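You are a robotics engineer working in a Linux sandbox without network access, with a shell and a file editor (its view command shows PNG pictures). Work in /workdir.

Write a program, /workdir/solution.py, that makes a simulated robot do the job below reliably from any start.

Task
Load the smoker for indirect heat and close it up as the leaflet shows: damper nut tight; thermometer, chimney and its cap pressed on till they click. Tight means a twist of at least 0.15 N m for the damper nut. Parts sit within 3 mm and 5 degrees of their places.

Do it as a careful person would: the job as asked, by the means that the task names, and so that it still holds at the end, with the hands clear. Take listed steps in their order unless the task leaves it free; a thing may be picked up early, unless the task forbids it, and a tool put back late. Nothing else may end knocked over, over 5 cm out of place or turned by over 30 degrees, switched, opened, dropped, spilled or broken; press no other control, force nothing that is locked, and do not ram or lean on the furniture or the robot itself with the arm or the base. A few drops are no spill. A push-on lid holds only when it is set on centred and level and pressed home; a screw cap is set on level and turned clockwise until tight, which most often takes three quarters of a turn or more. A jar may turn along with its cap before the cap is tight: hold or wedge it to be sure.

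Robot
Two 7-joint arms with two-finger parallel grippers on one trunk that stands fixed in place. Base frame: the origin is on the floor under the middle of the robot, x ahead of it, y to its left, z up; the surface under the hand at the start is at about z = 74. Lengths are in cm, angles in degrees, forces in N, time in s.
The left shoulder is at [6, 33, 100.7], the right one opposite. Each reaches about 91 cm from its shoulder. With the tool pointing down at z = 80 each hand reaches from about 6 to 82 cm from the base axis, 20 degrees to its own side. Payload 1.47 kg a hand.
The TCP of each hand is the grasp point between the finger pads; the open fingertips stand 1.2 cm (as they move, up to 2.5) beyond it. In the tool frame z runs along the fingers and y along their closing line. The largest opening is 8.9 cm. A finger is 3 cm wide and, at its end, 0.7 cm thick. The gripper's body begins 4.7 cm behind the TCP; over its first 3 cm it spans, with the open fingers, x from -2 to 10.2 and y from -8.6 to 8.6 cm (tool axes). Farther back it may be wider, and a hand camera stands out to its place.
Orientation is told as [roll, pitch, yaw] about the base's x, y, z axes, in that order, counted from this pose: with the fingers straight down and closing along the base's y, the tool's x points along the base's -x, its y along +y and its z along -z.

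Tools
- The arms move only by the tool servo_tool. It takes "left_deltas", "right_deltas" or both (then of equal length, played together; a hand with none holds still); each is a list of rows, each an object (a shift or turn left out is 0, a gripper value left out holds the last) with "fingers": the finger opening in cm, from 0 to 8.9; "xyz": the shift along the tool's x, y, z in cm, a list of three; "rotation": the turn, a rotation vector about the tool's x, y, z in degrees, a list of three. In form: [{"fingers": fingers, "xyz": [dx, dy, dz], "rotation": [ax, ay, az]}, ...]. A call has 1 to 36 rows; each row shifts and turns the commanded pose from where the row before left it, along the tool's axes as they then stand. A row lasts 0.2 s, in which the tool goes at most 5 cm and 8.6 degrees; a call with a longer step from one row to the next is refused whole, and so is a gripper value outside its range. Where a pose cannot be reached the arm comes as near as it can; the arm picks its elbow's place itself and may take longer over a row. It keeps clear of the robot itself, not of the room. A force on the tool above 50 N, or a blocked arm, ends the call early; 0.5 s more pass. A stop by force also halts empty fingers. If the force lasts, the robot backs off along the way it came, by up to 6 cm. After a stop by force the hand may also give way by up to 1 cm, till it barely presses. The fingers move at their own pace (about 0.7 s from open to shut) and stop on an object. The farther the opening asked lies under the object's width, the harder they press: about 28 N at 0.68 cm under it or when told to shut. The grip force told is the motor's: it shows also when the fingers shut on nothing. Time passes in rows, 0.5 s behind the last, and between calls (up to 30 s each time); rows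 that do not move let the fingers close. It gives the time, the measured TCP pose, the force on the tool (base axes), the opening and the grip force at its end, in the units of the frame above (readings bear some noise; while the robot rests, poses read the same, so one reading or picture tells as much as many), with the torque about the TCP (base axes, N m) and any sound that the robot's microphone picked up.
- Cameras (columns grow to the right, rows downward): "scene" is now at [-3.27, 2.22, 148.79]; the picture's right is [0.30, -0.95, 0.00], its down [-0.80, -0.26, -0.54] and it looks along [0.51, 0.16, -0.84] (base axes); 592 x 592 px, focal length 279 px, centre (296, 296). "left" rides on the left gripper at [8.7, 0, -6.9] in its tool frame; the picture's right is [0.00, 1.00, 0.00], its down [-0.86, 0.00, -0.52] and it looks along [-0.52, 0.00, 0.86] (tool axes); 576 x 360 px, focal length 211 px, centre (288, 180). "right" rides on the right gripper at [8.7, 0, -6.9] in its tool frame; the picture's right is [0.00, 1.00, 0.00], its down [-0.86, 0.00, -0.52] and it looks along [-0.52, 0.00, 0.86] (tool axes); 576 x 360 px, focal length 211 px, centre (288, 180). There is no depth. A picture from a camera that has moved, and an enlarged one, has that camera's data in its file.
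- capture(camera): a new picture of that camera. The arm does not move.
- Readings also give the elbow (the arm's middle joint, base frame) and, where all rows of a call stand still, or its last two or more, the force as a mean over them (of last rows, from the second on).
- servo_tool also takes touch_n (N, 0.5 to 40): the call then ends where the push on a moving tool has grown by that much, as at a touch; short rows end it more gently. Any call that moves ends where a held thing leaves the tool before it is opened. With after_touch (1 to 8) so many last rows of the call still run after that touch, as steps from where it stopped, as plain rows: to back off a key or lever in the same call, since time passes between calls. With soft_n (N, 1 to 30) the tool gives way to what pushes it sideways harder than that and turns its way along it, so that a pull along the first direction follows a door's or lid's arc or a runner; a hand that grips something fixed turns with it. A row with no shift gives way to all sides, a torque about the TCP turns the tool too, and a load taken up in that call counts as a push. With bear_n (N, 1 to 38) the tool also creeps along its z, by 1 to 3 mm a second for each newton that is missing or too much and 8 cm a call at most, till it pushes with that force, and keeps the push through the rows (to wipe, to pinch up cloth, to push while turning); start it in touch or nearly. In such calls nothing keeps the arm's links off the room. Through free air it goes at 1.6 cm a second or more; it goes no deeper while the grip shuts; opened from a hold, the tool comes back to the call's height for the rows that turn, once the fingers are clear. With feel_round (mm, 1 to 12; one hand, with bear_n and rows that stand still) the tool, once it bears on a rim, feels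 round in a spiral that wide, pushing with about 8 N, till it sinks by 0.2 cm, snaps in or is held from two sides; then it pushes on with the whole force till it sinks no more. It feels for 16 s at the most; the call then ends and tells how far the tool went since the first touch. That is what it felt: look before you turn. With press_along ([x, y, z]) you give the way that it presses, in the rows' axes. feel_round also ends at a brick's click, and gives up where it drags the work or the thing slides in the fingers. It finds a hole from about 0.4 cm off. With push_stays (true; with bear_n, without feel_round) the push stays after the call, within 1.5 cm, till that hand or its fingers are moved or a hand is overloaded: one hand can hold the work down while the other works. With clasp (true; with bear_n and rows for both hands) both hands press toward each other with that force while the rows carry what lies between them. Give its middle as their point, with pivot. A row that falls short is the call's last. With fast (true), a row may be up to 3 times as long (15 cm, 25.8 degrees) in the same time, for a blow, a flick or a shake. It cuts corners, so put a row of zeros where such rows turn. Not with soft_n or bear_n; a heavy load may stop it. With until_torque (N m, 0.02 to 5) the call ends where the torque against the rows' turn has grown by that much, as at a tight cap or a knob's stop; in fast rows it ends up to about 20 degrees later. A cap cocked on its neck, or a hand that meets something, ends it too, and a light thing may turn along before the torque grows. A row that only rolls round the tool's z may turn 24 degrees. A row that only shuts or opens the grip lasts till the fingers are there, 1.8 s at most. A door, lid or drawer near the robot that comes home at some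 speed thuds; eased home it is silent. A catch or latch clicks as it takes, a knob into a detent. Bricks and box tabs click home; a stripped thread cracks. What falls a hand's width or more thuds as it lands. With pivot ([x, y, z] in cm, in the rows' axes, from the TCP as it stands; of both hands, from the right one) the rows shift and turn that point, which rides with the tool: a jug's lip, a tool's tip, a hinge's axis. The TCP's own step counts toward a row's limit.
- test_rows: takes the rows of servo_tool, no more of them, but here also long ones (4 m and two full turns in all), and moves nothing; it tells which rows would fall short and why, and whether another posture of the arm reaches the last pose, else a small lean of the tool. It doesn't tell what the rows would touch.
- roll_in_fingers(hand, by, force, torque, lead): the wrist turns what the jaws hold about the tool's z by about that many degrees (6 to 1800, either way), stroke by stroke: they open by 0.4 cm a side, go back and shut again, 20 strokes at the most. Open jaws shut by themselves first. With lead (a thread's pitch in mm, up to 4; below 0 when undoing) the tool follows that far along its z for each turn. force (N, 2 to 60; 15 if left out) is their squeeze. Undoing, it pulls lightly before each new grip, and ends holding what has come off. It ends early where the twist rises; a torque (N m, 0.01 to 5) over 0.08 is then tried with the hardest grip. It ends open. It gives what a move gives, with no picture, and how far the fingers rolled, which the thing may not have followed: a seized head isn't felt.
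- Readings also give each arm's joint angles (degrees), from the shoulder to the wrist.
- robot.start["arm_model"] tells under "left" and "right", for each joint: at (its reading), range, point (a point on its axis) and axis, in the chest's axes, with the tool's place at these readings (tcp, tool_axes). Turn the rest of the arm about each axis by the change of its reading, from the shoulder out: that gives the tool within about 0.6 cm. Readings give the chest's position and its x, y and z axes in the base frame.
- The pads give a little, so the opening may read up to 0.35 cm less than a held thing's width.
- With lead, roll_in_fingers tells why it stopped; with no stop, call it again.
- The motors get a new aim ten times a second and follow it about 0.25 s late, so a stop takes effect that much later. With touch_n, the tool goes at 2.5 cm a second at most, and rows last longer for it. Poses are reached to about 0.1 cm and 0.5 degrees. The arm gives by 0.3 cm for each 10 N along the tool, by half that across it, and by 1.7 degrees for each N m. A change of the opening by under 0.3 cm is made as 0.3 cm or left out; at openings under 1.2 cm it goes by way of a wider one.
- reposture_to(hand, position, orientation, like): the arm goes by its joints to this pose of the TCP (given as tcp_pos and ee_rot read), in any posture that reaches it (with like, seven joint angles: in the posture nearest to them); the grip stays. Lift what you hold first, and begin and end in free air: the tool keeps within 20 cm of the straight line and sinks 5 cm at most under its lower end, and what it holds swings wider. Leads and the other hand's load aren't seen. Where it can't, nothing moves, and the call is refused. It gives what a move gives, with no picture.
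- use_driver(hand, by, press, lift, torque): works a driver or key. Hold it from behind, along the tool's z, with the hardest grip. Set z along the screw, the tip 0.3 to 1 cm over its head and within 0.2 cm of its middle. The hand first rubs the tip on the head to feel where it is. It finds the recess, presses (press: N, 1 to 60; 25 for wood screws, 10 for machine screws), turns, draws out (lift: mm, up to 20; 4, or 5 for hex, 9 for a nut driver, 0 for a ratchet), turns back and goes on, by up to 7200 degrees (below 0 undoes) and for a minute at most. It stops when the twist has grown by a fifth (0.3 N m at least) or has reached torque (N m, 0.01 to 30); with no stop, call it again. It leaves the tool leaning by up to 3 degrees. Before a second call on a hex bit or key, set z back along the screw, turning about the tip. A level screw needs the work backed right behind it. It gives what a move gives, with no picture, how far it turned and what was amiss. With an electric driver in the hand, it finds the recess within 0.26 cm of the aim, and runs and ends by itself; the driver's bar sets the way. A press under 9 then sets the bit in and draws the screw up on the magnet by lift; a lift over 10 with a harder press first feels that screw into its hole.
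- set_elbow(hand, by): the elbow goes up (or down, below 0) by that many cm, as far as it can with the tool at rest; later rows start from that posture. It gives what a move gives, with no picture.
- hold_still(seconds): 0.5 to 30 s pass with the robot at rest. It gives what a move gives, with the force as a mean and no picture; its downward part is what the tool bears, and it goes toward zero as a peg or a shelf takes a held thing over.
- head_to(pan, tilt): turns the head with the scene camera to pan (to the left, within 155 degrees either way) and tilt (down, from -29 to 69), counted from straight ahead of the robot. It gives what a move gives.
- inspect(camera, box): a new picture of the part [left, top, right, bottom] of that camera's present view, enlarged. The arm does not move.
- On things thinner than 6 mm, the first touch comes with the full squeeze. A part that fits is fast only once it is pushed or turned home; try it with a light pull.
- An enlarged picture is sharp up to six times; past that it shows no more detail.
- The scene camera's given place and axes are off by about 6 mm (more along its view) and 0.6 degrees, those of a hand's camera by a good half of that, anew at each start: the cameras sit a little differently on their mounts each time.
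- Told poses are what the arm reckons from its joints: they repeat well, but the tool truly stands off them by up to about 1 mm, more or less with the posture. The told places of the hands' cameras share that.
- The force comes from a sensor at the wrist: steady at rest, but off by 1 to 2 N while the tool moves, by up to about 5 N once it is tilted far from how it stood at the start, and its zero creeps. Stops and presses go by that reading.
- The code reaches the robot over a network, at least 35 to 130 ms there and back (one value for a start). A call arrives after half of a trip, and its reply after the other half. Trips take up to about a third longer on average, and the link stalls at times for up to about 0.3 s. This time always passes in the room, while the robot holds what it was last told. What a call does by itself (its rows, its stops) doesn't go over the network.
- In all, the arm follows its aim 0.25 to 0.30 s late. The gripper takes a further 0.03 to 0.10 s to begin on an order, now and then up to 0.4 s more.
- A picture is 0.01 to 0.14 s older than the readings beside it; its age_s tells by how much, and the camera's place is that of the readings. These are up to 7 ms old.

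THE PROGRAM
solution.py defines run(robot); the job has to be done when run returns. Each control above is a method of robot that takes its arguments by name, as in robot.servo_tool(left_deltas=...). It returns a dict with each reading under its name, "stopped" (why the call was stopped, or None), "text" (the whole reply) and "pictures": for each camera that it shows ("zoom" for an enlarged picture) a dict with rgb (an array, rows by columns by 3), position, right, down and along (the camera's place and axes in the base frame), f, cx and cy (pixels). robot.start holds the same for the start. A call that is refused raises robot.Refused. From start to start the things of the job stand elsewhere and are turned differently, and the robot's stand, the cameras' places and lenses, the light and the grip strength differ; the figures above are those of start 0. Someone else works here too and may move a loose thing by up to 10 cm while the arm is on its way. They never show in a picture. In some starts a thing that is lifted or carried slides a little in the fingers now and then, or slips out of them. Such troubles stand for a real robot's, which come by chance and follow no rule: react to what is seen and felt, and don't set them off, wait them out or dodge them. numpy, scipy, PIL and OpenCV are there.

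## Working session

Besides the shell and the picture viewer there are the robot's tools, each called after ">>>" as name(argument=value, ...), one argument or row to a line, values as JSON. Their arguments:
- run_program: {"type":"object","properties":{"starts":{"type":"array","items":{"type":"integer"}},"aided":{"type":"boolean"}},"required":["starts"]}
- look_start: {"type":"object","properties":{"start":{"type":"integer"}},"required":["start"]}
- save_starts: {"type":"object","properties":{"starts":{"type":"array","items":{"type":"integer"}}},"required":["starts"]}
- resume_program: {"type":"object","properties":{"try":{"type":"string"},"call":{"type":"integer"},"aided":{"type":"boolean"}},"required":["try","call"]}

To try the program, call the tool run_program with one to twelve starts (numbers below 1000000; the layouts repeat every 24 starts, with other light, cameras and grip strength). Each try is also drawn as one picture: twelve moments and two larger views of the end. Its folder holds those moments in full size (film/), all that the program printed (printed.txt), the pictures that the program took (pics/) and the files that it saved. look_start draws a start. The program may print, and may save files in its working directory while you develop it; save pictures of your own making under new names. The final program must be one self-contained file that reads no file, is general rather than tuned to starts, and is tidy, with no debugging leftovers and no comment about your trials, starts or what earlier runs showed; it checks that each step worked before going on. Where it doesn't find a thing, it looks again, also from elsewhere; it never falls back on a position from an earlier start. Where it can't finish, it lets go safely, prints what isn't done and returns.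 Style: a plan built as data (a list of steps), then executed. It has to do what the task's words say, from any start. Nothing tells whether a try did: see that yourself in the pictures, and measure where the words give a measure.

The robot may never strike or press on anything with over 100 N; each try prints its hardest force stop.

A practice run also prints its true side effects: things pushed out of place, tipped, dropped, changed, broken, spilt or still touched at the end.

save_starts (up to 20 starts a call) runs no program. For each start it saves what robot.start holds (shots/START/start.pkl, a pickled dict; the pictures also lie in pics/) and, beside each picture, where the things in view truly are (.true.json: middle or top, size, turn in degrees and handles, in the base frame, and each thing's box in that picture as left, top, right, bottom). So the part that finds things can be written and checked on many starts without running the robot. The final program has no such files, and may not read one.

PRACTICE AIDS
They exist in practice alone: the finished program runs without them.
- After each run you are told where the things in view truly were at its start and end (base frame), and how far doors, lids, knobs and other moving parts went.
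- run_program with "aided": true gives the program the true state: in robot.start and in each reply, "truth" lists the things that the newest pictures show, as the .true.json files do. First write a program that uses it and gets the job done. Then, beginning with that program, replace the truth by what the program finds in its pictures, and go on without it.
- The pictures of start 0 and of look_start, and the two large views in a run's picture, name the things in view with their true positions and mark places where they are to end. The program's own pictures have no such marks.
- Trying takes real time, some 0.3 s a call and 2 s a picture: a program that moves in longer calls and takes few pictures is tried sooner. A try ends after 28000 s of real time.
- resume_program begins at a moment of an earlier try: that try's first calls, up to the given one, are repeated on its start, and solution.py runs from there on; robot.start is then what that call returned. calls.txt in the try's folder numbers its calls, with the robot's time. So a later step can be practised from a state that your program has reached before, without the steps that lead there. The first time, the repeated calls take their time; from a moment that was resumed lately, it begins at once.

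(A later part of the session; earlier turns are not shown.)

```bash
cd /workdir; cat src/50_planning.py src/60_scene.py
```

```text
# ---------------------------------------------------------------------------------------- planning

MAX_TILT = 70                     # of the tool near the bench
HEAD_ROOM = 2.5                   # the hand comes straight down to a part, and leaves it, from at least this height


class Relief:
    """The height of the things that stand about (the bench is the first): coarsely, or finely close to a point."""

    def __init__(self, things, close_to=None):
        middle, half, self.cell = ((55, 10), 90, 0.5) if close_to is None else (close_to[:2], 32, 0.1)
        self.bench, self.low = things[0], np.array(middle) - half
        self.heights = np.full((int(2 * half / self.cell),) * 2, TABLE, np.float32)
        self.widened = {}
        for thing in [*things[1:], Thing(SURROUNDINGS, self.bench.pose), Thing(PILLARS, frame())]:
            shape = thing.kind.hollow or thing.kind.shape
            for solid, planes in zip(shape.solids, shape.planes):
                self.add(apply(thing.pose, solid), planes @ inverse(thing.pose))

    def add(self, solid, planes):
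        cells = (solid[:, :2] - self.low) / self.cell
        first = np.maximum(cells.min(0).round().astype(int), 0)
        last = np.minimum(cells.max(0).round().astype(int) + 1, len(self.heights))
        if np.all(last > first):
            inside = np.zeros(last - first, np.uint8)
            cv2.fillConvexPoly(inside, cv2.convexHull(((cells - first)[:, ::-1] * 16).round().astype(np.int32)), 1, shift=4)
            index = np.argwhere(inside) + first
            roof = planes[planes[:, 2] > 0.15]
            tops = (-((self.low + self.cell * index) @ roof[:, :2].T + roof[:, 3]) / roof[:, 2]).min(1)
            self.heights[tuple(index.T)] = np.maximum(self.heights[tuple(index.T)], np.minimum(tops, solid[:, 2].max()))

    def depth(self, x, y, z, margin):
        """For each row of points, how far the deepest lies under the top of what stands within the margin of it."""
        size = 2 * round(margin / self.cell) + 1
        if size not in self.widened:
            self.widened[size] = cv2.dilate(self.heights, cv2.getStructuringElement(cv2.MORPH_ELLIPSE, (size, size)))
        i, j = (np.clip((c - np.float32(low)) / self.cell + 0.5, 0, len(self.heights) - 1).astype(np.int32)
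                for c, low in zip((x, y), self.low))
        return (self.widened[size][i, j] - z).max(1)

    def lift(self, poses, points, margin):
        """How far each pose would have to rise for the points to clear everything, with a margin sideways."""
        return np.concatenate([[]] + [self.depth(*spread_out(poses[first:first + 200], points), margin)
                                      for first in range(0, len(poses), 200)])

    def arm_lift(self, arm, poses):
        x, y, z = arm.links(poses)
        return self.depth(x, y, np.where(x > 21, z, np.inf), 6) + 5

    def hand_lift(self, poses, opening, margin):
        fingers, hand = finger_points(round(opening, 1))
        return np.maximum(self.lift(poses, fingers, margin) + 0.1, self.lift(poses, hand, margin + 0.4) + 0.5)


def shelf_room(bench, poses, points):
    """How far the points keep from the shelf and the leaflet at each of the poses."""
    x, y, z = spread_out(inverse(bench.pose) @ poses, points)
    return np.max([21.9 + 0.31 * np.maximum(z - 19, 0) - x, np.abs(y) - 22.4, 15.5 - z], axis=0).min(1)


def sweep_poses(arm, start, end):
    """Poses from start to end; the tool turns the way that the last joint allows."""
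    yaws = [arm.heading(pose)[0] for pose in (start, end)]
    leans = [motion_of(pose @ DOWN @ frame(yaw=-yaw)) for pose, yaw in zip((start, end), yaws)]
    change = leans[1] - leans[0]
    count = int(max(length(change[:3]) / 2.5, np.hypot(length(change[3:]), yaws[1] - yaws[0]) / 7.5)) + 1
    return [twist(leans[0] + share * change) @ frame(yaw=yaws[0] + share * (yaws[1] - yaws[0])) @ DOWN
            for share in np.linspace(0, 1, count + 1)]


def route(arm, relief, start, end, opening, load=None):
    """Poses that lead from start to end, no higher than it takes to clear everything; None if there are none.

    load holds the points of what the hand carries, in the tool frame. Where the shelf is in the way the hand
    first draws back to a line, and the less room there is, the closer together the poses lie.
    """
    points = np.vstack([hand_points(opening), *([] if load is None else [load[::2]])])
    ends = np.array([start, end])
    allowed, room = max(1.15, *arm.strain(ends) + 0.05), shelf_room(relief.bench, ends, points).min() - 0.1
    lines = [(99, 0), *product((14, 8, 4, 0, -6, -12), (0, 12, -12))]
    for margin, (line, aside) in product((2, 1, 0.5), lines):
        backs = [min(relief.bench.pose[0, 3] + line - pose[0, 3], 0) for pose in (start, end)]
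        if line < 99 and not any(backs):
            continue
        stops = [start, *(frame(back, aside * (back < 0)) @ pose for back, pose in zip(backs, (start, end))), end]
        poses = np.array([pose for a, b in zip(stops, stops[1:]) if max(gap(a, b)) > 1e-3
                          for pose in sweep_poses(arm, a, b)] or [end])
        needed = poses[:, 2, 3] + np.maximum(relief.lift(poses, points, margin) + 0.75 * margin, relief.arm_lift(arm, poses))
        needed[[0, -1]] = np.maximum(needed[[0, -1]], poses[[0, -1], 2, 3])
        needed = maximum_filter1d(needed, 3)
        poses[:, 2, 3] = np.maximum(poses[:, 2, 3], np.minimum(np.maximum.accumulate(needed),
                                                              np.maximum.accumulate(needed[::-1])[::-1]))
        least = 0.8 * margin if margin > 0.5 else min(0.4, room)
        if arm.strain(poses).max() < allowed and shelf_room(relief.bench, poses, points).min() > least:
            poses = pace(start, [*poses, end], 1.4 * margin, 4 * margin)
            if shelf_room(relief.bench, np.array(poses), points).min() > least:
                return poses
    return None


@lru_cache
def grips_of(hold):
    """The tool poses of a hold, in the part's frame, as it closes and as it carries; and their costs."""
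    grips = []
    for (i, point), (j, depth), pitch, roll, spin, side in product(enumerate(hold.points), enumerate(hold.depths),
                                                                   hold.pitches, hold.rolls, hold.spins, hold.sides):
        if side * pitch >= 0 and (pitch or not side):
            square = frame(*point, spin) @ DOWN @ turn(x=hold.slant) @ turn(y=pitch)
            inward = frame(side, 0, depth - fingertip(hold.width))
            closing = square @ turn(x=roll) @ inward
            cost = 0.2 * i + 0.4 * j ** 2 + min(abs(pitch), 60) / 40 + abs(roll) / (5 if hold.squares else 12) + abs(side)
            grips.append((closing, square @ inward if hold.squares else closing, cost))
    return [np.array(column) for column in zip(*grips)]


class Transfer(NamedTuple):
    cost: float
    arm: Arm
    part: Thing
    origin: np.ndarray            # where it lies
    hold: Hold
    grip: np.ndarray              # the tool in the part's frame as it closes
    carry: np.ndarray             # and as it carries the part
    opening: float                # of the fingers on their way down to the part
    goal: np.ndarray              # the part's pose at the end, as the grip suits it
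    drop: float


def release_opening(width):
    return max(width + 0.55, 1.4)


def ease(arms, relief, poses, opening):
    """For each arm, what the poses cost it; infinity where they are out of the question."""
    above = raised(poses, HEAD_ROOM)
    strain = np.array([np.where(relief.arm_lift(arm, poses) > 0, 9, np.maximum(arm.strain(poses), arm.strain(above) - 0.1))
                       for arm in arms])
    room, fine = np.zeros(len(poses)), strain.min(0) < 1
    room[fine] = np.minimum(*(shelf_room(relief.bench, tried[fine], hand_points(opening)) for tried in (poses, above)))
    cost = np.interp(room, (0.6, 1.2, 3), (4.5, 2, 0)) + (tilt_of(poses @ DOWN) / 40) ** 2 + 2 * strain ** 2
    return np.where((strain < 1) & (room > 0.6), cost, np.inf)


class Site:
    """A part among the other things, as the gripper has to fit round it at a spot."""

    def __init__(self, arms, things, part, spot):
        self.arms, self.things, self.part, self.spot = arms, things, part, spot
        others = [thing for thing in things if thing is not part]
        self.coarse, self.fine = Relief(others), Relief(others, spot)

    @cached_property
    def with_part(self):
        return Relief(self.things, self.spot)

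    def pick_costs(self, poses, width):
        """What it costs each arm to grip at the poses, and how wide to open for it."""
        costs, opening = np.full((len(self.arms), len(poses)), np.inf), np.zeros(len(poses))
        left = np.flatnonzero(tilt_of(poses @ DOWN) <= MAX_TILT)
        eased = costs.copy()
        eased[:, left] = ease(self.arms, self.coarse, poses[left], min(width + 1.8, 8.8))
        left = np.flatnonzero(np.isfinite(eased.min(0)))
        left = left[self.fine.hand_lift(poses[left], width, 0.1) <= 0]
        for room, margin, price in ((0.9, 0.5, 0), (0.6, 0.3, 0.5), (1.3, 0.3, 0.7), (0.35, 0.1, 1.5), (0.9, 0.1, 1.5)):
            wide = min(max(width + 2 * room, 1.3), 8.8)
            clear = self.with_part.hand_lift(poses[left], wide, margin) <= 0
            costs[:, left[clear]], opening[left[clear]] = eased[:, left[clear]] + price, wide
            left = left[~clear]
        return costs, opening

    def place_costs(self, poses, width, max_tilt):
        """What it costs each arm to let go at the poses, and from how much higher it has to do that."""
        price, drop = np.full(len(poses), np.inf), np.zeros(len(poses))
        left = np.flatnonzero(tilt_of(poses @ DOWN) <= max_tilt)
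        left = left[np.min([arm.strain(poses[left]) for arm in self.arms], axis=0) < 1.1]
        for margin, extra in ((0.1, 2), (0.3, 0.5), (0.5, 0)):
            lift = np.maximum(*(self.fine.hand_lift(poses[left], wide, margin) for wide in (width, release_opening(width))))
            left, lift = left[lift <= self.part.kind.may_drop], np.maximum(lift[lift <= self.part.kind.may_drop], 0)
            better = extra + 2.5 * lift < price[left]
            price[left[better]], drop[left[better]] = (extra + 2.5 * lift)[better], lift[better]
        costs, left = np.tile(price, (len(self.arms), 1)), np.flatnonzero(np.isfinite(price))
        lifted = poses[left]
        lifted[:, 2, 3] += drop[left]
        costs[:, left] += ease(self.arms, self.coarse, lifted, release_opening(width))
        return costs, drop


def transfers(arms, part, goals, things, max_tilt):
    """The ways to take a part from where it lies to one of the goal poses, which lie at one spot."""
    here, there = Site(arms, things, part, part.middle), Site(arms, things, part, goals[0][:3, 3])
    found = []
    for hold in part.kind.holds:
        closing, carrying, costs = grips_of(hold)
        closing, carrying = (part.kind.symmetries[None] @ poses[:, None] for poses in (closing, carrying))
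        pick, opening = here.pick_costs(part.pose @ closing.reshape(-1, 4, 4), hold.width)
        pick, opening = pick.reshape(len(arms), len(costs), -1), opening.reshape(len(costs), -1)
        useful = np.flatnonzero(np.isfinite(pick).any(axis=(0, 2)))
        for goal in goals if len(useful) else ():
            place, drop = there.place_costs(goal @ carrying[useful].reshape(-1, 4, 4), hold.width, max_tilt)
            place, drop = place.reshape(len(arms), len(useful), -1), drop.reshape(len(useful), -1)
            place += abs(tilt_of(goal) - tilt_of(goals[0])) / 8
            for (a, arm), (u, g) in product(enumerate(arms), enumerate(useful)):
                if np.isfinite(pick[a, g].min() + place[a, u].min()):
                    turns = arm.heading(part.pose @ closing[g])[0][:, None] - arm.heading(goal @ carrying[g])[0]
                    pairs = pick[a, g, :, None] + place[a, u] + np.abs(turns) / 300
                    i, j = np.unravel_index(pairs.argmin(), pairs.shape)
                    found.append(Transfer(costs[g] + pairs[i, j], arm, part, part.pose, hold, closing[g, i], carrying[g, i],
                                          opening[g, i], goal @ carrying[g, j] @ inverse(carrying[g, i]), drop[u, j]))
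    return found


def tipped(kind, goal):
    """A goal, and the poses in which the part may be let go over it when the fingers find no room."""
    pivot = frame(*kind.shape.middle)
    leans = [turn(**{axis: sign * kind.may_tip}) for axis, sign in product("xy", BOTH) if kind.may_tip]
    return [goal] + [goal @ pivot @ lean @ inverse(pivot) for lean in leans]


def ease_of_picking(arms, part, things):
    """What the best grip on a part costs."""
    site, best = Site(arms, things, part, part.middle), np.inf
    for hold in part.kind.holds:
        poses = part.pose @ part.kind.symmetries[None] @ grips_of(hold)[0][:, None]
        best = min(best, site.pick_costs(poses.reshape(-1, 4, 4), hold.width)[0].min())
    return best


def looking_at(point, distance, heading, elevation):
    """The tool pose whose camera looks at a point, from a heading and down by an elevation."""
    tool = frame(yaw=heading) @ turn(y=elevation - 58.8) @ DOWN
    camera = tool @ CAMERA_MOUNT
    return frame(*(point - distance * camera[:3, 2] - camera[:3, 3])) @ tool
# ------------------------------------------------------------------------------------------- scene

SEEN = 0.3                        # the least support of a thing that is where it is taken to be
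CLEARLY = 0.2                     # the gain in support from which a thing counts as having moved
SEARCH_ORDER = [[FIREBOX, LID], [BASKET, PAN, GRATE, BOARD, MEAT, STICK], [BAFFLE],
                [BRIQUETTE, CUP, DAMPER, NUT, THERMOMETER, PIPE, CAP]]
FLOORS = {BOARD: 0.8, FIREBOX: 2.9, PAN: 0.15, GRATE: 0.47, LID: 6.2}
PARKED = {name: frame(26, 52 * side, 110, 100 * side) @ DOWN for name, side in HANDS.items()}


class Scene:
    """What stands on the bench, and the arms that move about over it and look at it."""

    def __init__(self, robot, kinds):
        readings = dict(robot.start)
        self.arms = [Arm(robot, name, readings) for name in HANDS]
        self.bench = Thing(BENCH, frame(), found=False)
        self.inventory = [self.bench] + [Thing(kind, frame(), found=False) for kind in kinds]

    @property
    def things(self):
        return [thing for thing in self.inventory if all(link.found for link in thing.stack)]

    @property
    def standing(self):
        return [thing for thing in self.things if all(thing is not arm.load for arm in self.arms)]

    def besides(self, thing):
        return [other for other in self.things if other is not thing]

    def relief(self, without=None):
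        return Relief([thing for thing in self.standing if thing is not without])

    def relocate(self, thing, pose):
        """Moves a thing in the model, and with it all that rests on it."""
        for other in self.inventory:
            if other.base is thing:
                self.relocate(other, pose @ inverse(thing.pose) @ other.pose)
        thing.pose = pose

    # Getting about.

    def go(self, arm, pose, opening=None, then=()):
        """Takes an arm to a pose, round and over everything known, once the other arm is out of the way."""
        if pose is not PARKED[arm.name]:
            self.make_way(arm)
        poses = route(arm, self.relief(), arm.pose, pose, min(arm.opening, 9 if opening is None else opening), arm.load_points)
        if poses is None or not arm.can_follow([*poses, *then]):
            raise Setback(f"there is no way for the {arm.name} arm")
        arm.move(*poses, opening=opening)

    def make_way(self, arm):
        for other in self.arms:
            if other is not arm:
                self.park(other)

    def parked(self, arm):
        return gap(arm.pose, PARKED[arm.name])[0] < 3

    def park(self, arm):
        if not self.parked(arm):
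            self.go(arm, PARKED[arm.name])
            arm.unwind()

    def hover_over(self, arm, pose, height, opening=None):
        """The highest pose, up to a height over the given one, that suits the arm and is clear of the shelf."""
        poses = np.array([raised(pose, h) for h in [*np.arange(height, HEAD_ROOM, -0.5), HEAD_ROOM]])
        fine = (arm.strain(poses) < 1.05) & (shelf_room(self.bench, poses, hand_points(opening or arm.opening)) > 1.6)
        return poses[np.argmax(fine) if fine.any() else -1]

    # Looking.

    def survey(self, aside=0.0):
        """Looks down on the whole bench and finds whatever is not known yet."""
        views = []
        for arm, spots in zip(self.arms, ((22, 50), (-28, -2))):
            views += self.overhead(arm, [(41 + aside, y + aside, 95 * arm.side) for y in spots])
        if not self.bench.found:
            for arm in self.arms:
                arm.camera.learn_from_fingers([view for view in views if view.camera is arm.camera])
            self.bench.pose, self.bench.found = find_bench(views), True
        x, y = self.bench.pose[:2, 3]
        for arm, spots in zip(self.arms[::-1], ((-14, -38), (36, 10))):
            views += self.overhead(arm, [(x + 13 - aside, y + spot + aside, 180) for spot in spots])
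        fit([self.bench], views)
        self.take_stock(views, (x - 36, y - 60), (x + 34, y + 60))
        fit([thing for thing in self.standing if thing.kind in (FIREBOX, LID, BASKET, PAN, STICK) and not thing.base],
            views, self.things, calibrate=True)
        for thing in self.standing[1:]:
            if not thing.base and thing.views:
                fit([thing], thing.views, self.things, reach=0.3)

    def overhead(self, arm, spots):
        views = []
        for x, y, heading in spots:
            pose = looking_at(np.array([x, y, TABLE]), 39, heading, 90)
            if self.bench.found:
                self.go(arm, pose, 8.9)
            else:
                arm.move(*sweep_poses(arm, arm.pose, pose), opening=8.9)
            views += [arm.look(), arm.look(block(-18, 18, -18, 18, 0, 0) + (x, y, TABLE))]
        return views

    def look_round(self, point, radius, count):
        """Views of what lies within a radius of a point, from as many different sides as asked."""
        relief, views = self.relief(), []
        poses = np.array([looking_at(point, max(22, 1.8 * radius) + farther, heading, elevation)
                          for farther, heading, elevation in product((0, 8, 18), range(0, 360, 20), (90, 75, 60, 48, 35))])
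        eyes, targets = (poses @ CAMERA_MOUNT)[:, :3, 3], point + block(-1.5, 1.5, -1.5, 1.5, 0.5, 0.5)
        screens = [thing for thing in self.standing if length(thing.middle - point) > 2]
        costs = np.array([4 * hidden_by(screens, targets, eye).mean() for eye in eyes])
        room = shelf_room(self.bench, poses, hand_points(8.9))
        costs += length(eyes - point) / 20 + (tilt_of(poses @ DOWN) / 60) ** 2 + np.interp(room, (1.4, 3), (2, 0))
        costs += angle_between(eyes - point, np.array([0, 0, 1])) > 50
        costs[(relief.hand_lift(poses, 8.9, 2) > -2) | (room < 1.4)] = np.inf
        for _ in range(count + 3):
            totals = np.array([np.where(relief.arm_lift(arm, poses) > 0, np.inf, costs + arm.effort(poses)) for arm in self.arms])
            which, index = np.unravel_index(totals.argmin(), totals.shape)
            if len(views) == count or not np.isfinite(totals.min()):
                break
            costs += 3 * np.clip(1 - angle_between(eyes - point, eyes[index] - point) / 40, 0, 1)
            with suppress(Setback):
                self.go(self.arms[which], poses[index], 8.9)
                views.append(self.arms[which].look(point + radius * np.vstack([np.eye(3), -np.eye(3)])))
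        if not views:
            raise Setback("there is nowhere to look from")
        return views

    def shows(self, views, thing):
        """Whether the views take in enough of a thing's place to tell if it is there."""
        spans = [span.sum() for _, _, span in visible_edges(thing, views, self.things).values()]
        return max(spans, default=0) > 2.5 * thing.kind.shape.radius

    def refit(self, thing, views, spread=ON_TABLE, reach=0.7, gain=0.0):
        """Improves a thing's pose by new views. Tells whether they show it within about reach of where it was.

        Its earlier views go on counting unless the new ones clearly show it elsewhere.
        It stays as it is unless its support grows by the gain.
        """
        others, trial = self.besides(thing), Thing(thing.kind, thing.pose)
        before = support_of(trial, visible_edges(trial, views, others))
        fit([trial], views, others, spread, reach)
        thing.support = trial.support
        if trial.support < SEEN:
            return False
        if thing.views and (trial.support < before + CLEARLY or length(trial.middle - thing.middle) < 0.3):
            views, trial.pose = best_views([*thing.views, *views], thing.middle, 6), thing.pose
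            fit([trial], views, others, spread, 0.3)
        thing.views = views
        if not gain or thing.support > before + gain:
            self.relocate(thing, trial.pose)
        return True

    def take_stock(self, views, low, high, floors=()):
        """Forgets loose things that the views no longer show, and searches them for the missing ones."""
        for thing in self.standing[1:]:
            near = best_views(views, thing.middle, 4)
            if not thing.base and sum(self.shows([view], thing) for view in near) >= 2:
                thing.found = self.refit(thing, near)
        for kinds, least in product(SEARCH_ORDER, (0.55, 0.43, 0.33)):
            missing = [thing for thing in self.inventory if not thing.found and thing.kind in kinds]
            if missing:
                boards = [(t, TABLE + FLOORS[BOARD]) for t in self.things if t.kind is BOARD and BRIQUETTE in kinds]
                for find in search([thing.kind for thing in missing], views, self.things, low, high,
                                   [(self.bench, TABLE), *boards, *floors], least):
                    thing = next(thing for thing in missing if thing.kind is find.kind and not thing.found)
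                    self.relocate(thing, find.pose)
                    thing.found, thing.support, thing.views = True, find.support, best_views(views, find.middle, 5)

    def floors_near(self, point, within):
        """The level surfaces near a point, as (the thing each belongs to, height)."""
        return [(thing, thing.pose[2, 3] + FLOORS[thing.kind]) for thing in self.standing
                if thing.kind in FLOORS and length((thing.middle - point)[:2]) < thing.kind.shape.radius + within]

    def examine(self, thing):
        """Finds out from close by, and from several sides, just how a thing lies."""
        small = thing.kind.small
        views = self.look_round(thing.middle, thing.kind.shape.radius + 3 * small, 2 + small)
        if small:
            heights = [TABLE] + [height for _, height in self.floors_near(thing.middle, 2)]
            pose_freely(thing, views, self.besides(thing), heights)
            thing.views = views
        if thing.support < SEEN if small else not self.refit(thing, views):
            self.look_for(thing)
            raise Setback(f"the {thing.kind.name} is not where it was")

    def look_for(self, thing):
        """Searches round the place of a thing that is no longer there. Returns the views."""
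        near, radius = thing.middle, 13 + thing.kind.shape.radius
        thing.found, thing.base = False, None
        floors = [floor for floor in self.floors_near(near, 12) if floor[0].kind is not BOARD]
        views = self.look_round(np.array([*near[:2], TABLE + 3]), radius, 3)
        self.take_stock(views, near[:2] - radius - 8, near[:2] + radius + 8, floors)
        return views

    def find(self, candidates):
        """Those of the things whose place is known, surveying the bench afresh while there are none."""
        for aside in (None, 4, -4):
            if aside:
                self.survey(aside)
            found = [thing for thing in candidates if thing in self.things]
            if found:
                return found
        raise Setback(f"the {candidates[0].kind.name} is nowhere to be seen")
```

```bash
cd /workdir; cat dev/hook.py dev/e1.py dev/build.py dev/sm.sh dev/lg.sh dev/ed.py
```

```text
# ---- dev hook (never in the final file)
import sys, pickle, time, traceback, os
np.set_printoptions(precision=2,suppress=True,linewidth=200)
NAMES={'smoker firebox':FIREBOX,'charcoal basket':BASKET,'charcoal briquette':BRIQUETTE,'hickory stick':STICK,'heat baffle':BAFFLE,'drip pan':PAN,'cooking grate':GRATE,'peppered brisket piece':MEAT,'smoker lid':LID,'vent damper':DAMPER,'grease cup':CUP,'damper nut':NUT,'lid thermometer':THERMOMETER,'chimney pipe':PIPE,'chimney cap':CAP,'fittings board':BOARD}
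class Dev: n=0; v=0; job=None; truth=None; depth=0; t=0
LAST={}
def watch():
    held=[a.load.kind for a in Dev.job.arms if a.load] if Dev.job else []
    for x in Dev.truth:
        k=NAMES.get(x['name']); c=np.array(x['centre']); old=LAST.setdefault(x['name'],[]); most={BRIQUETTE:6,STICK:2}.get(k,1)
        if not k: continue
        d=[length(c-o) for o in old]
        if k in held or Dev.job and any(t.kind is k and t.base and length(t.middle-c)<1.5 for t in Dev.job.things) and len(old)==most==1 and min(d)>3: LAST[x['name']]=[]
        elif len(old)<most and min(d,default=9)>1: old.append(c)
        elif d and min(d)>0.35:
            seen=[np.array(y['centre']) for y in Dev.truth if y['name']==x['name']]
            i=min(range(len(old)),key=lambda i:d[i]+99*any(length(old[i]-q)<.35 for q in seen))
            print(f"  TRUTH moved {x['name']} {old[i]} -> {c} tilt {x['tilt']} call {Dev.n}"); old[i]=c
class Spy:
    def __init__(s,r): s._r=r; s.start=r.start; s.Refused=r.Refused
    def __getattr__(s,name):
        f=getattr(s._r,name)
        def g(**k):
            r=f(**k); Dev.n+=1; Dev.t=r.get('time_s',Dev.t)
            if r.get('truth'):
                Dev.truth=r['truth']; watch()
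            if name=='test_rows':
                if 'short' in r['text']: print('   test:',r['text'][:260])
            elif name not in('capture','inspect'):
                h=k.get('hand') or ('left' if 'left_deltas' in k else 'right'); rows=k.get(h+'_deltas',[])
                opt={a:(np.round(b,2).tolist() if a=='press_along' else b) for a,b in k.items() if not a.endswith('deltas') and a not in('hand','press_along')}
                ex=[l for l in r['text'].split('\n') if not l.startswith(('left_','right_','chest','head','time_s','stopped','stops so','truth')) and 'joints allow' not in l]
                st=(r['stopped'] or '').replace('the force on the tool changed by as much as was asked; the commanded pose now lies on the row\'s line, as far along as the tool got','TOUCH').replace('stopped in ','')
                print(f"   c{Dev.n} {Dev.t:.0f}s {h[0]} {name if name!='servo_tool' else len(rows)} {opt or ''} p{r[h+'_tcp_pos']} r{r[h+'_ee_rot']} F{r[h+'_contact_force']} T{r[h+'_ft_torque']} w{r[h+'_grip_width']} g{r[h+'_gripper_force']} J{np.round(r[h+'_joint angles']).astype(int).tolist()} e{r[h+'_elbow'][2]:.0f} {st} {ex or ''}".replace(', ',','))
            return r
        return g
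_View=View.__init__
def vinit(s,picture,camera,opening):
    _View(s,picture,camera,opening); Dev.v+=1; s.id=Dev.v; s.path=os.path.abspath(f'v{Dev.v:03d}.pkl')
    j=Dev.job; hand=[a.name for a in j.arms if a.camera is camera][0]
    pickle.dump(dict(picture={k:(cv2.imencode('.png',v)[1] if k=='rgb' else v) for k,v in picture.items()},hand=hand,shift=camera.shift,offset=camera.offset,opening=opening,things=[(t.kind.name,t.pose) for t in j.things],truth=Dev.truth,call=Dev.n),open(f'v{Dev.v:03d}.pkl','wb'))
View.__init__=vinit
def truth_of(t):
    c=[x for x in Dev.truth or [] if NAMES.get(x['name']) is t.kind]
    if not c: return ''
    x=min(c,key=lambda x:length(np.array(x['centre'])-t.middle)); m=t.middle-([0,0,1.25] if t.kind is FIREBOX else 0)
    return f" | truth d{m-np.array(x['centre'])} yaw {x['yaw']} tilt {x['tilt']}"
_fit=fit
def fit(things,views,*a,**k):
    if Dev.depth or len(things)!=1 or not views: return _fit(things,views,*a,**k)
    t=things[0]; m0=t.middle; p0=t.pose; _fit(things,views,*a,**k)
    print(f"  fit v{','.join(str(v.id) for v in views)} {t.kind.name} sup {t.support:.2f} at{t.middle} yaw {yaw_of(t.pose):.1f} tilt {tilt_of(t.pose):.1f} d{t.middle-m0} r{motion_of(t.pose@inverse(p0))[3:].round(1)}{truth_of(t)}")
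    with open('fits.pkl','ab') as f: pickle.dump(([v.id for v in views],t.kind.name,p0,t.pose,t.support),f)
def quiet(name,after):
    f=globals()[name]
    def g(*a,**k):
        Dev.depth+=1; t0=time.process_time()
        try: r=f(*a,**k)
        finally: Dev.depth-=1
        after(r,a,time.process_time()-t0); return r
    globals()[name]=g
def tell(t): return f"{t.kind.name} {t.middle} yaw {yaw_of(t.pose):.0f} tilt {tilt_of(t.pose):.0f} sup {t.support:.2f}"
quiet('search',lambda r,a,dt:print(f'  search {len(a[0])} least {a[-1]} {dt:.1f}s:','; '.join(tell(t) for t in r)))
def pf(r,a,dt):
    print(f'  freely v{[v.id for v in a[1]]} {dt:.1f}s',tell(a[0]),truth_of(a[0]))
    with open('fits.pkl','ab') as f: pickle.dump(([v.id for v in a[1]],a[0].kind.name,a[0].pose,a[0].pose,a[0].support),f)
quiet('pose_freely',pf)
_choose=Handler.choose
def choose(s,parts,goals,mt):
    t0=time.process_time(); r=_choose(s,parts,goals,mt); part=r.part if r else parts[0]
    print(f'  choose {time.process_time()-t0:.1f}s',tell(part),r and f"{r.arm.name} cost {r.cost:.2f} open {r.opening:.1f} drop {r.drop:.2f} tilts {tilt_of(part.pose@r.grip@DOWN):.0f}/{tilt_of(r.goal@r.carry@DOWN):.0f}/{tilt_of(r.goal):.0f} tip{apply(r.grip,[0,0,fingertip(r.hold.width)])} to {r.goal[:3,3]}"); return r
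_check=Handler.check_load
def check(s,arm,view):
    t=arm.load; m=t.kind.shape.middle; p0=arm.load_pose; Dev.depth+=1; b=support_of(t,visible_edges(t,[view],s.scene.things))
    try: _check(s,arm,view)
    finally: Dev.depth-=1
    c=[x for x in Dev.truth or [] if NAMES.get(x['name']) is t.kind]; tr=''
    if c:
        x=min(c,key=lambda x:length(np.array(x['centre'])-t.middle)); tr=f" | true{apply(inverse(view.tool),x['centre'])} tilt {x['tilt']} (est {tilt_of(t.pose):.0f})"
    print(f"  load v{view.id} {t.kind.name} at{apply(arm.load_pose,m)} s{b:.2f} {f'SLID d{apply(arm.load_pose,m)-apply(p0,m)} r{motion_of(arm.load_pose@inverse(p0))[3:].round(1)}' if p0 is not arm.load_pose else ''}{tr}")
Handler.check_load=check
Handler.choose=choose
_refit=Scene.refit
def refit(s,t,views,*a,**k):
    m0=t.middle; Dev.depth+=1
    try: r=_refit(s,t,views,*a,**k)
    finally: Dev.depth-=1
    print(f"  refit v{','.join(str(v.id) for v in views)} {t.kind.name} {'' if r else 'GONE '}s{t.support:.2f} n{len(t.views)} at{t.middle} yaw {yaw_of(t.pose):.1f} tilt {tilt_of(t.pose):.1f} d{t.middle-m0}{truth_of(t)}"); return r
Scene.refit=refit
_init=Job.__init__
def init(s,*a): _init(s,*a); Dev.job=s.scene; Dev.J=s
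Job.__init__=init
def state(job):
    I=job.scene.inventory
    return dict(things=[(t.kind.name,t.pose,t.support,I.index(t.base) if t.base else None,t.found,[getattr(v,'path',None) for v in t.views]) for t in I],cams=[(a.camera.shift,a.camera.offset,a.camera.certainty) for a in job.scene.arms],done={PLAN.index(s):I.index(t) if t else None for s,t in job.done.items()},home=[I.index(t) for t in job.home],leeway=job.leeway,call=Dev.n,v=Dev.v)
_attempt=Job.attempt
def attempt(s,step):
    i=PLAN.index(step); n=s.tries[step]+1
    print(f'== step {i} {step} call {Dev.n} t {Dev.t} real {time.time()-Dev.t0:.0f}'); pickle.dump(state(s),open(f"state{i}{'' if n==1 else '_%d'%n}.pkl",'wb'))
    return _attempt(s,step)
Job.attempt=attempt
_verify=Put.verify
def verify(step,s,part,*a,**k):
    try: return _verify(step,s,part,*a,**k)
    finally:
        c=[x for x in Dev.truth or [] if NAMES.get(x['name']) is part.kind]; b=[x for x in Dev.truth or [] if NAMES.get(x['name']) is step.onto]
        if c and b:
            x=min(c,key=lambda x:length(np.array(x['centre'])-part.middle)); B=[t for t in s.scene.inventory if t.kind is step.onto][0]
            P=nearest_turn(B.kind,frame(*b[0]['centre'][:2],b[0]['foot_top_z'][0],b[0]['yaw']),B.pose)@frame(-B.kind.shape.middle[0])
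            d=apply(inverse(P),x['centre'])-step.place-[0,0,x['size'][2]/2]
            print(f"  TRUE offset {part.kind.name} {d} yaw {(x['yaw']-b[0]['yaw']+45)%90-45:.0f} tilt {x['tilt']}")
Put.verify=verify
def restore(robot,path):
    st=pickle.load(open(path,'rb'))
    s0=pickle.load(open(os.path.dirname(path)+'/start0.pkl','rb')); pickle.dump(s0,open('start0.pkl','wb'))
    now=robot._r.hold_still(seconds=.5); robot.start={**s0,**{k:v for k,v in now.items() if k!='pictures'}}
    job=Job(robot,PLAN); sc=job.scene; I=sc.inventory; seen={}
    for a,c in zip(sc.arms,st['cams']): a.camera.shift,a.camera.offset,a.camera.certainty=c
    def view(p):
        if p not in seen:
            d=pickle.load(open(p,'rb')); d['picture']['rgb']=cv2.imdecode(d['picture']['rgb'],1); v=seen[p]=View.__new__(View); _View(v,d['picture'],sc.arms[d['hand']=='right'].camera,d['opening']); v.id=-int(p[-7:-4]); v.path=p
        return seen[p]
    for t,x in zip(I,st['things']): t.pose,t.support,t.base,t.found,t.views=x[1],x[2],None if x[3] is None else I[x[3]],x[4],[view(p) for p in x[5]]
    job.done={PLAN[i]:None if j is None else I[j] for i,j in st['done'].items()}; job.home={I[j] for j in st['home']}; job.leeway=st['leeway']
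    Dev.n=st['call']+1; return job
_run=run
def run(robot):
    sys.stdout=open('log.txt','w',buffering=1); Dev.t0=time.time(); robot=Spy(robot)
    if 'arm_model' in robot.start: pickle.dump({k:({h:{a:b for a,b in p.items() if a!='rgb'} for h,p in v.items()} if k=='pictures' else v) for k,v in robot.start.items()},open('start0.pkl','wb'))
    try: globals().get('experiment',_run)(robot)
    except Exception: traceback.print_exc(file=sys.stdout)
    print('END calls',Dev.n,'t',Dev.t,'real',round(time.time()-Dev.t0))
ATTEMPTS=4
import glob,sys
files=sorted(glob.glob('/workdir/src/[0-9]*.py'))
src='\n\n'.join(open(f).read().rstrip('\n')+'\n' for f in files)
open('/workdir/dev/sol.py','w').write(src)
if len(sys.argv)>1:
    extra=''.join('\n\n'+open(f).read() for f in sys.argv[1:] if f!='final')
    open('/workdir/solution.py','w').write(src+extra)
print(src.count('\n'),'lines')
# sm.sh RUN : summary of the steps of all starts of a run
for d in /workdir/runs/$1*; do echo "#### $(basename $d)"; python - $d/log.txt <<'PY'
import sys,re
out=[];cur=''
for l in open(sys.argv[1]):
    l=l.rstrip()
    if l.startswith('== step'):
        m=re.match(r'== step (\d+) (\w+) (?:the )?(.*?)(?: in its place| within reach| home)? call (\d+)',l); out.append(f"|{m[1]} {'' if m[2]=='put' else m[2]+' '}{m[3].split()[-1][:5]} c{m[4]}")
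    elif 'TRUE offset' in l:
        m=re.search(r'\[(.*)\] yaw (\S+) tilt (\S+)',l); v=[round(10*float(x)) for x in m[1].split()]; out.append(f"T{v[0]},{v[1]},{v[2]}/{m[2]}"+(f"/t{m[3]}" if float(m[3])>1.5 else ''))
    elif 'degrees off' in l: m=re.search(r'([\d.]+) mm and ([\d.]+)',l); out.append(f"e{m[1]}/{float(m[2]):.0f}")
    elif 'SLID' in l: out.append('SLID')
    elif 'TRUTH moved' in l: out.append('\n   '+re.sub(r'\s+',' ',l)+'\n')
    elif not l.startswith(' ') or l.startswith('  File'): out.append('\n   !'+l[:170]+'\n')
print(re.sub(r'\n\s*\n','\n',' '.join(out)))
PY
done
# usage: lg.sh RUN FROM TO [width]  (steps by index), hides tiny align moves
d=$(ls -d /workdir/runs/$1* | tail -1)
awk -v a="$2" -v b="$3" 'BEGIN{on=(a<0)} /^== step/{on=($3>=a && $3<=b)} on' $d/log.txt | sed 's/\["[a-z]* joints allow[^"]*"\]*//; s/ J\[.*\] e[0-9]*//; s/row \([0-9]*\) ([a-z]* hand): /row\1 /' | grep -v '^   c[0-9]* [0-9]*s [lr] 2  p.*g[0-9.]* *$' | sed "s/ T\[[^]]*\]//; s/{'touch_n': \([0-9.]*\)}/t\1/; s/^   c\([0-9]*\) [0-9]*s/c\1/; s/  */ /g; s/\[ /[/g; s/ \]/]/g; s/-0\.0\([],]\)/0\1/g" | cut -c1-${4:-170}
def sub(p,a,b,n=1):
    p='/workdir/src/'+p if '/' not in p else p
    s=open(p).read(); assert a in s,(p,a); open(p,'w').write(s.replace(a,b) if n==0 else s.replace(a,b,n))
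def between(p,a,b,new):
    p='/workdir/src/'+p if '/' not in p else p
    s=open(p).read(); i=s.index(a); j=s.index(b,i) if b else len(s); open(p,'w').write(s[:i]+new+s[j:])
```

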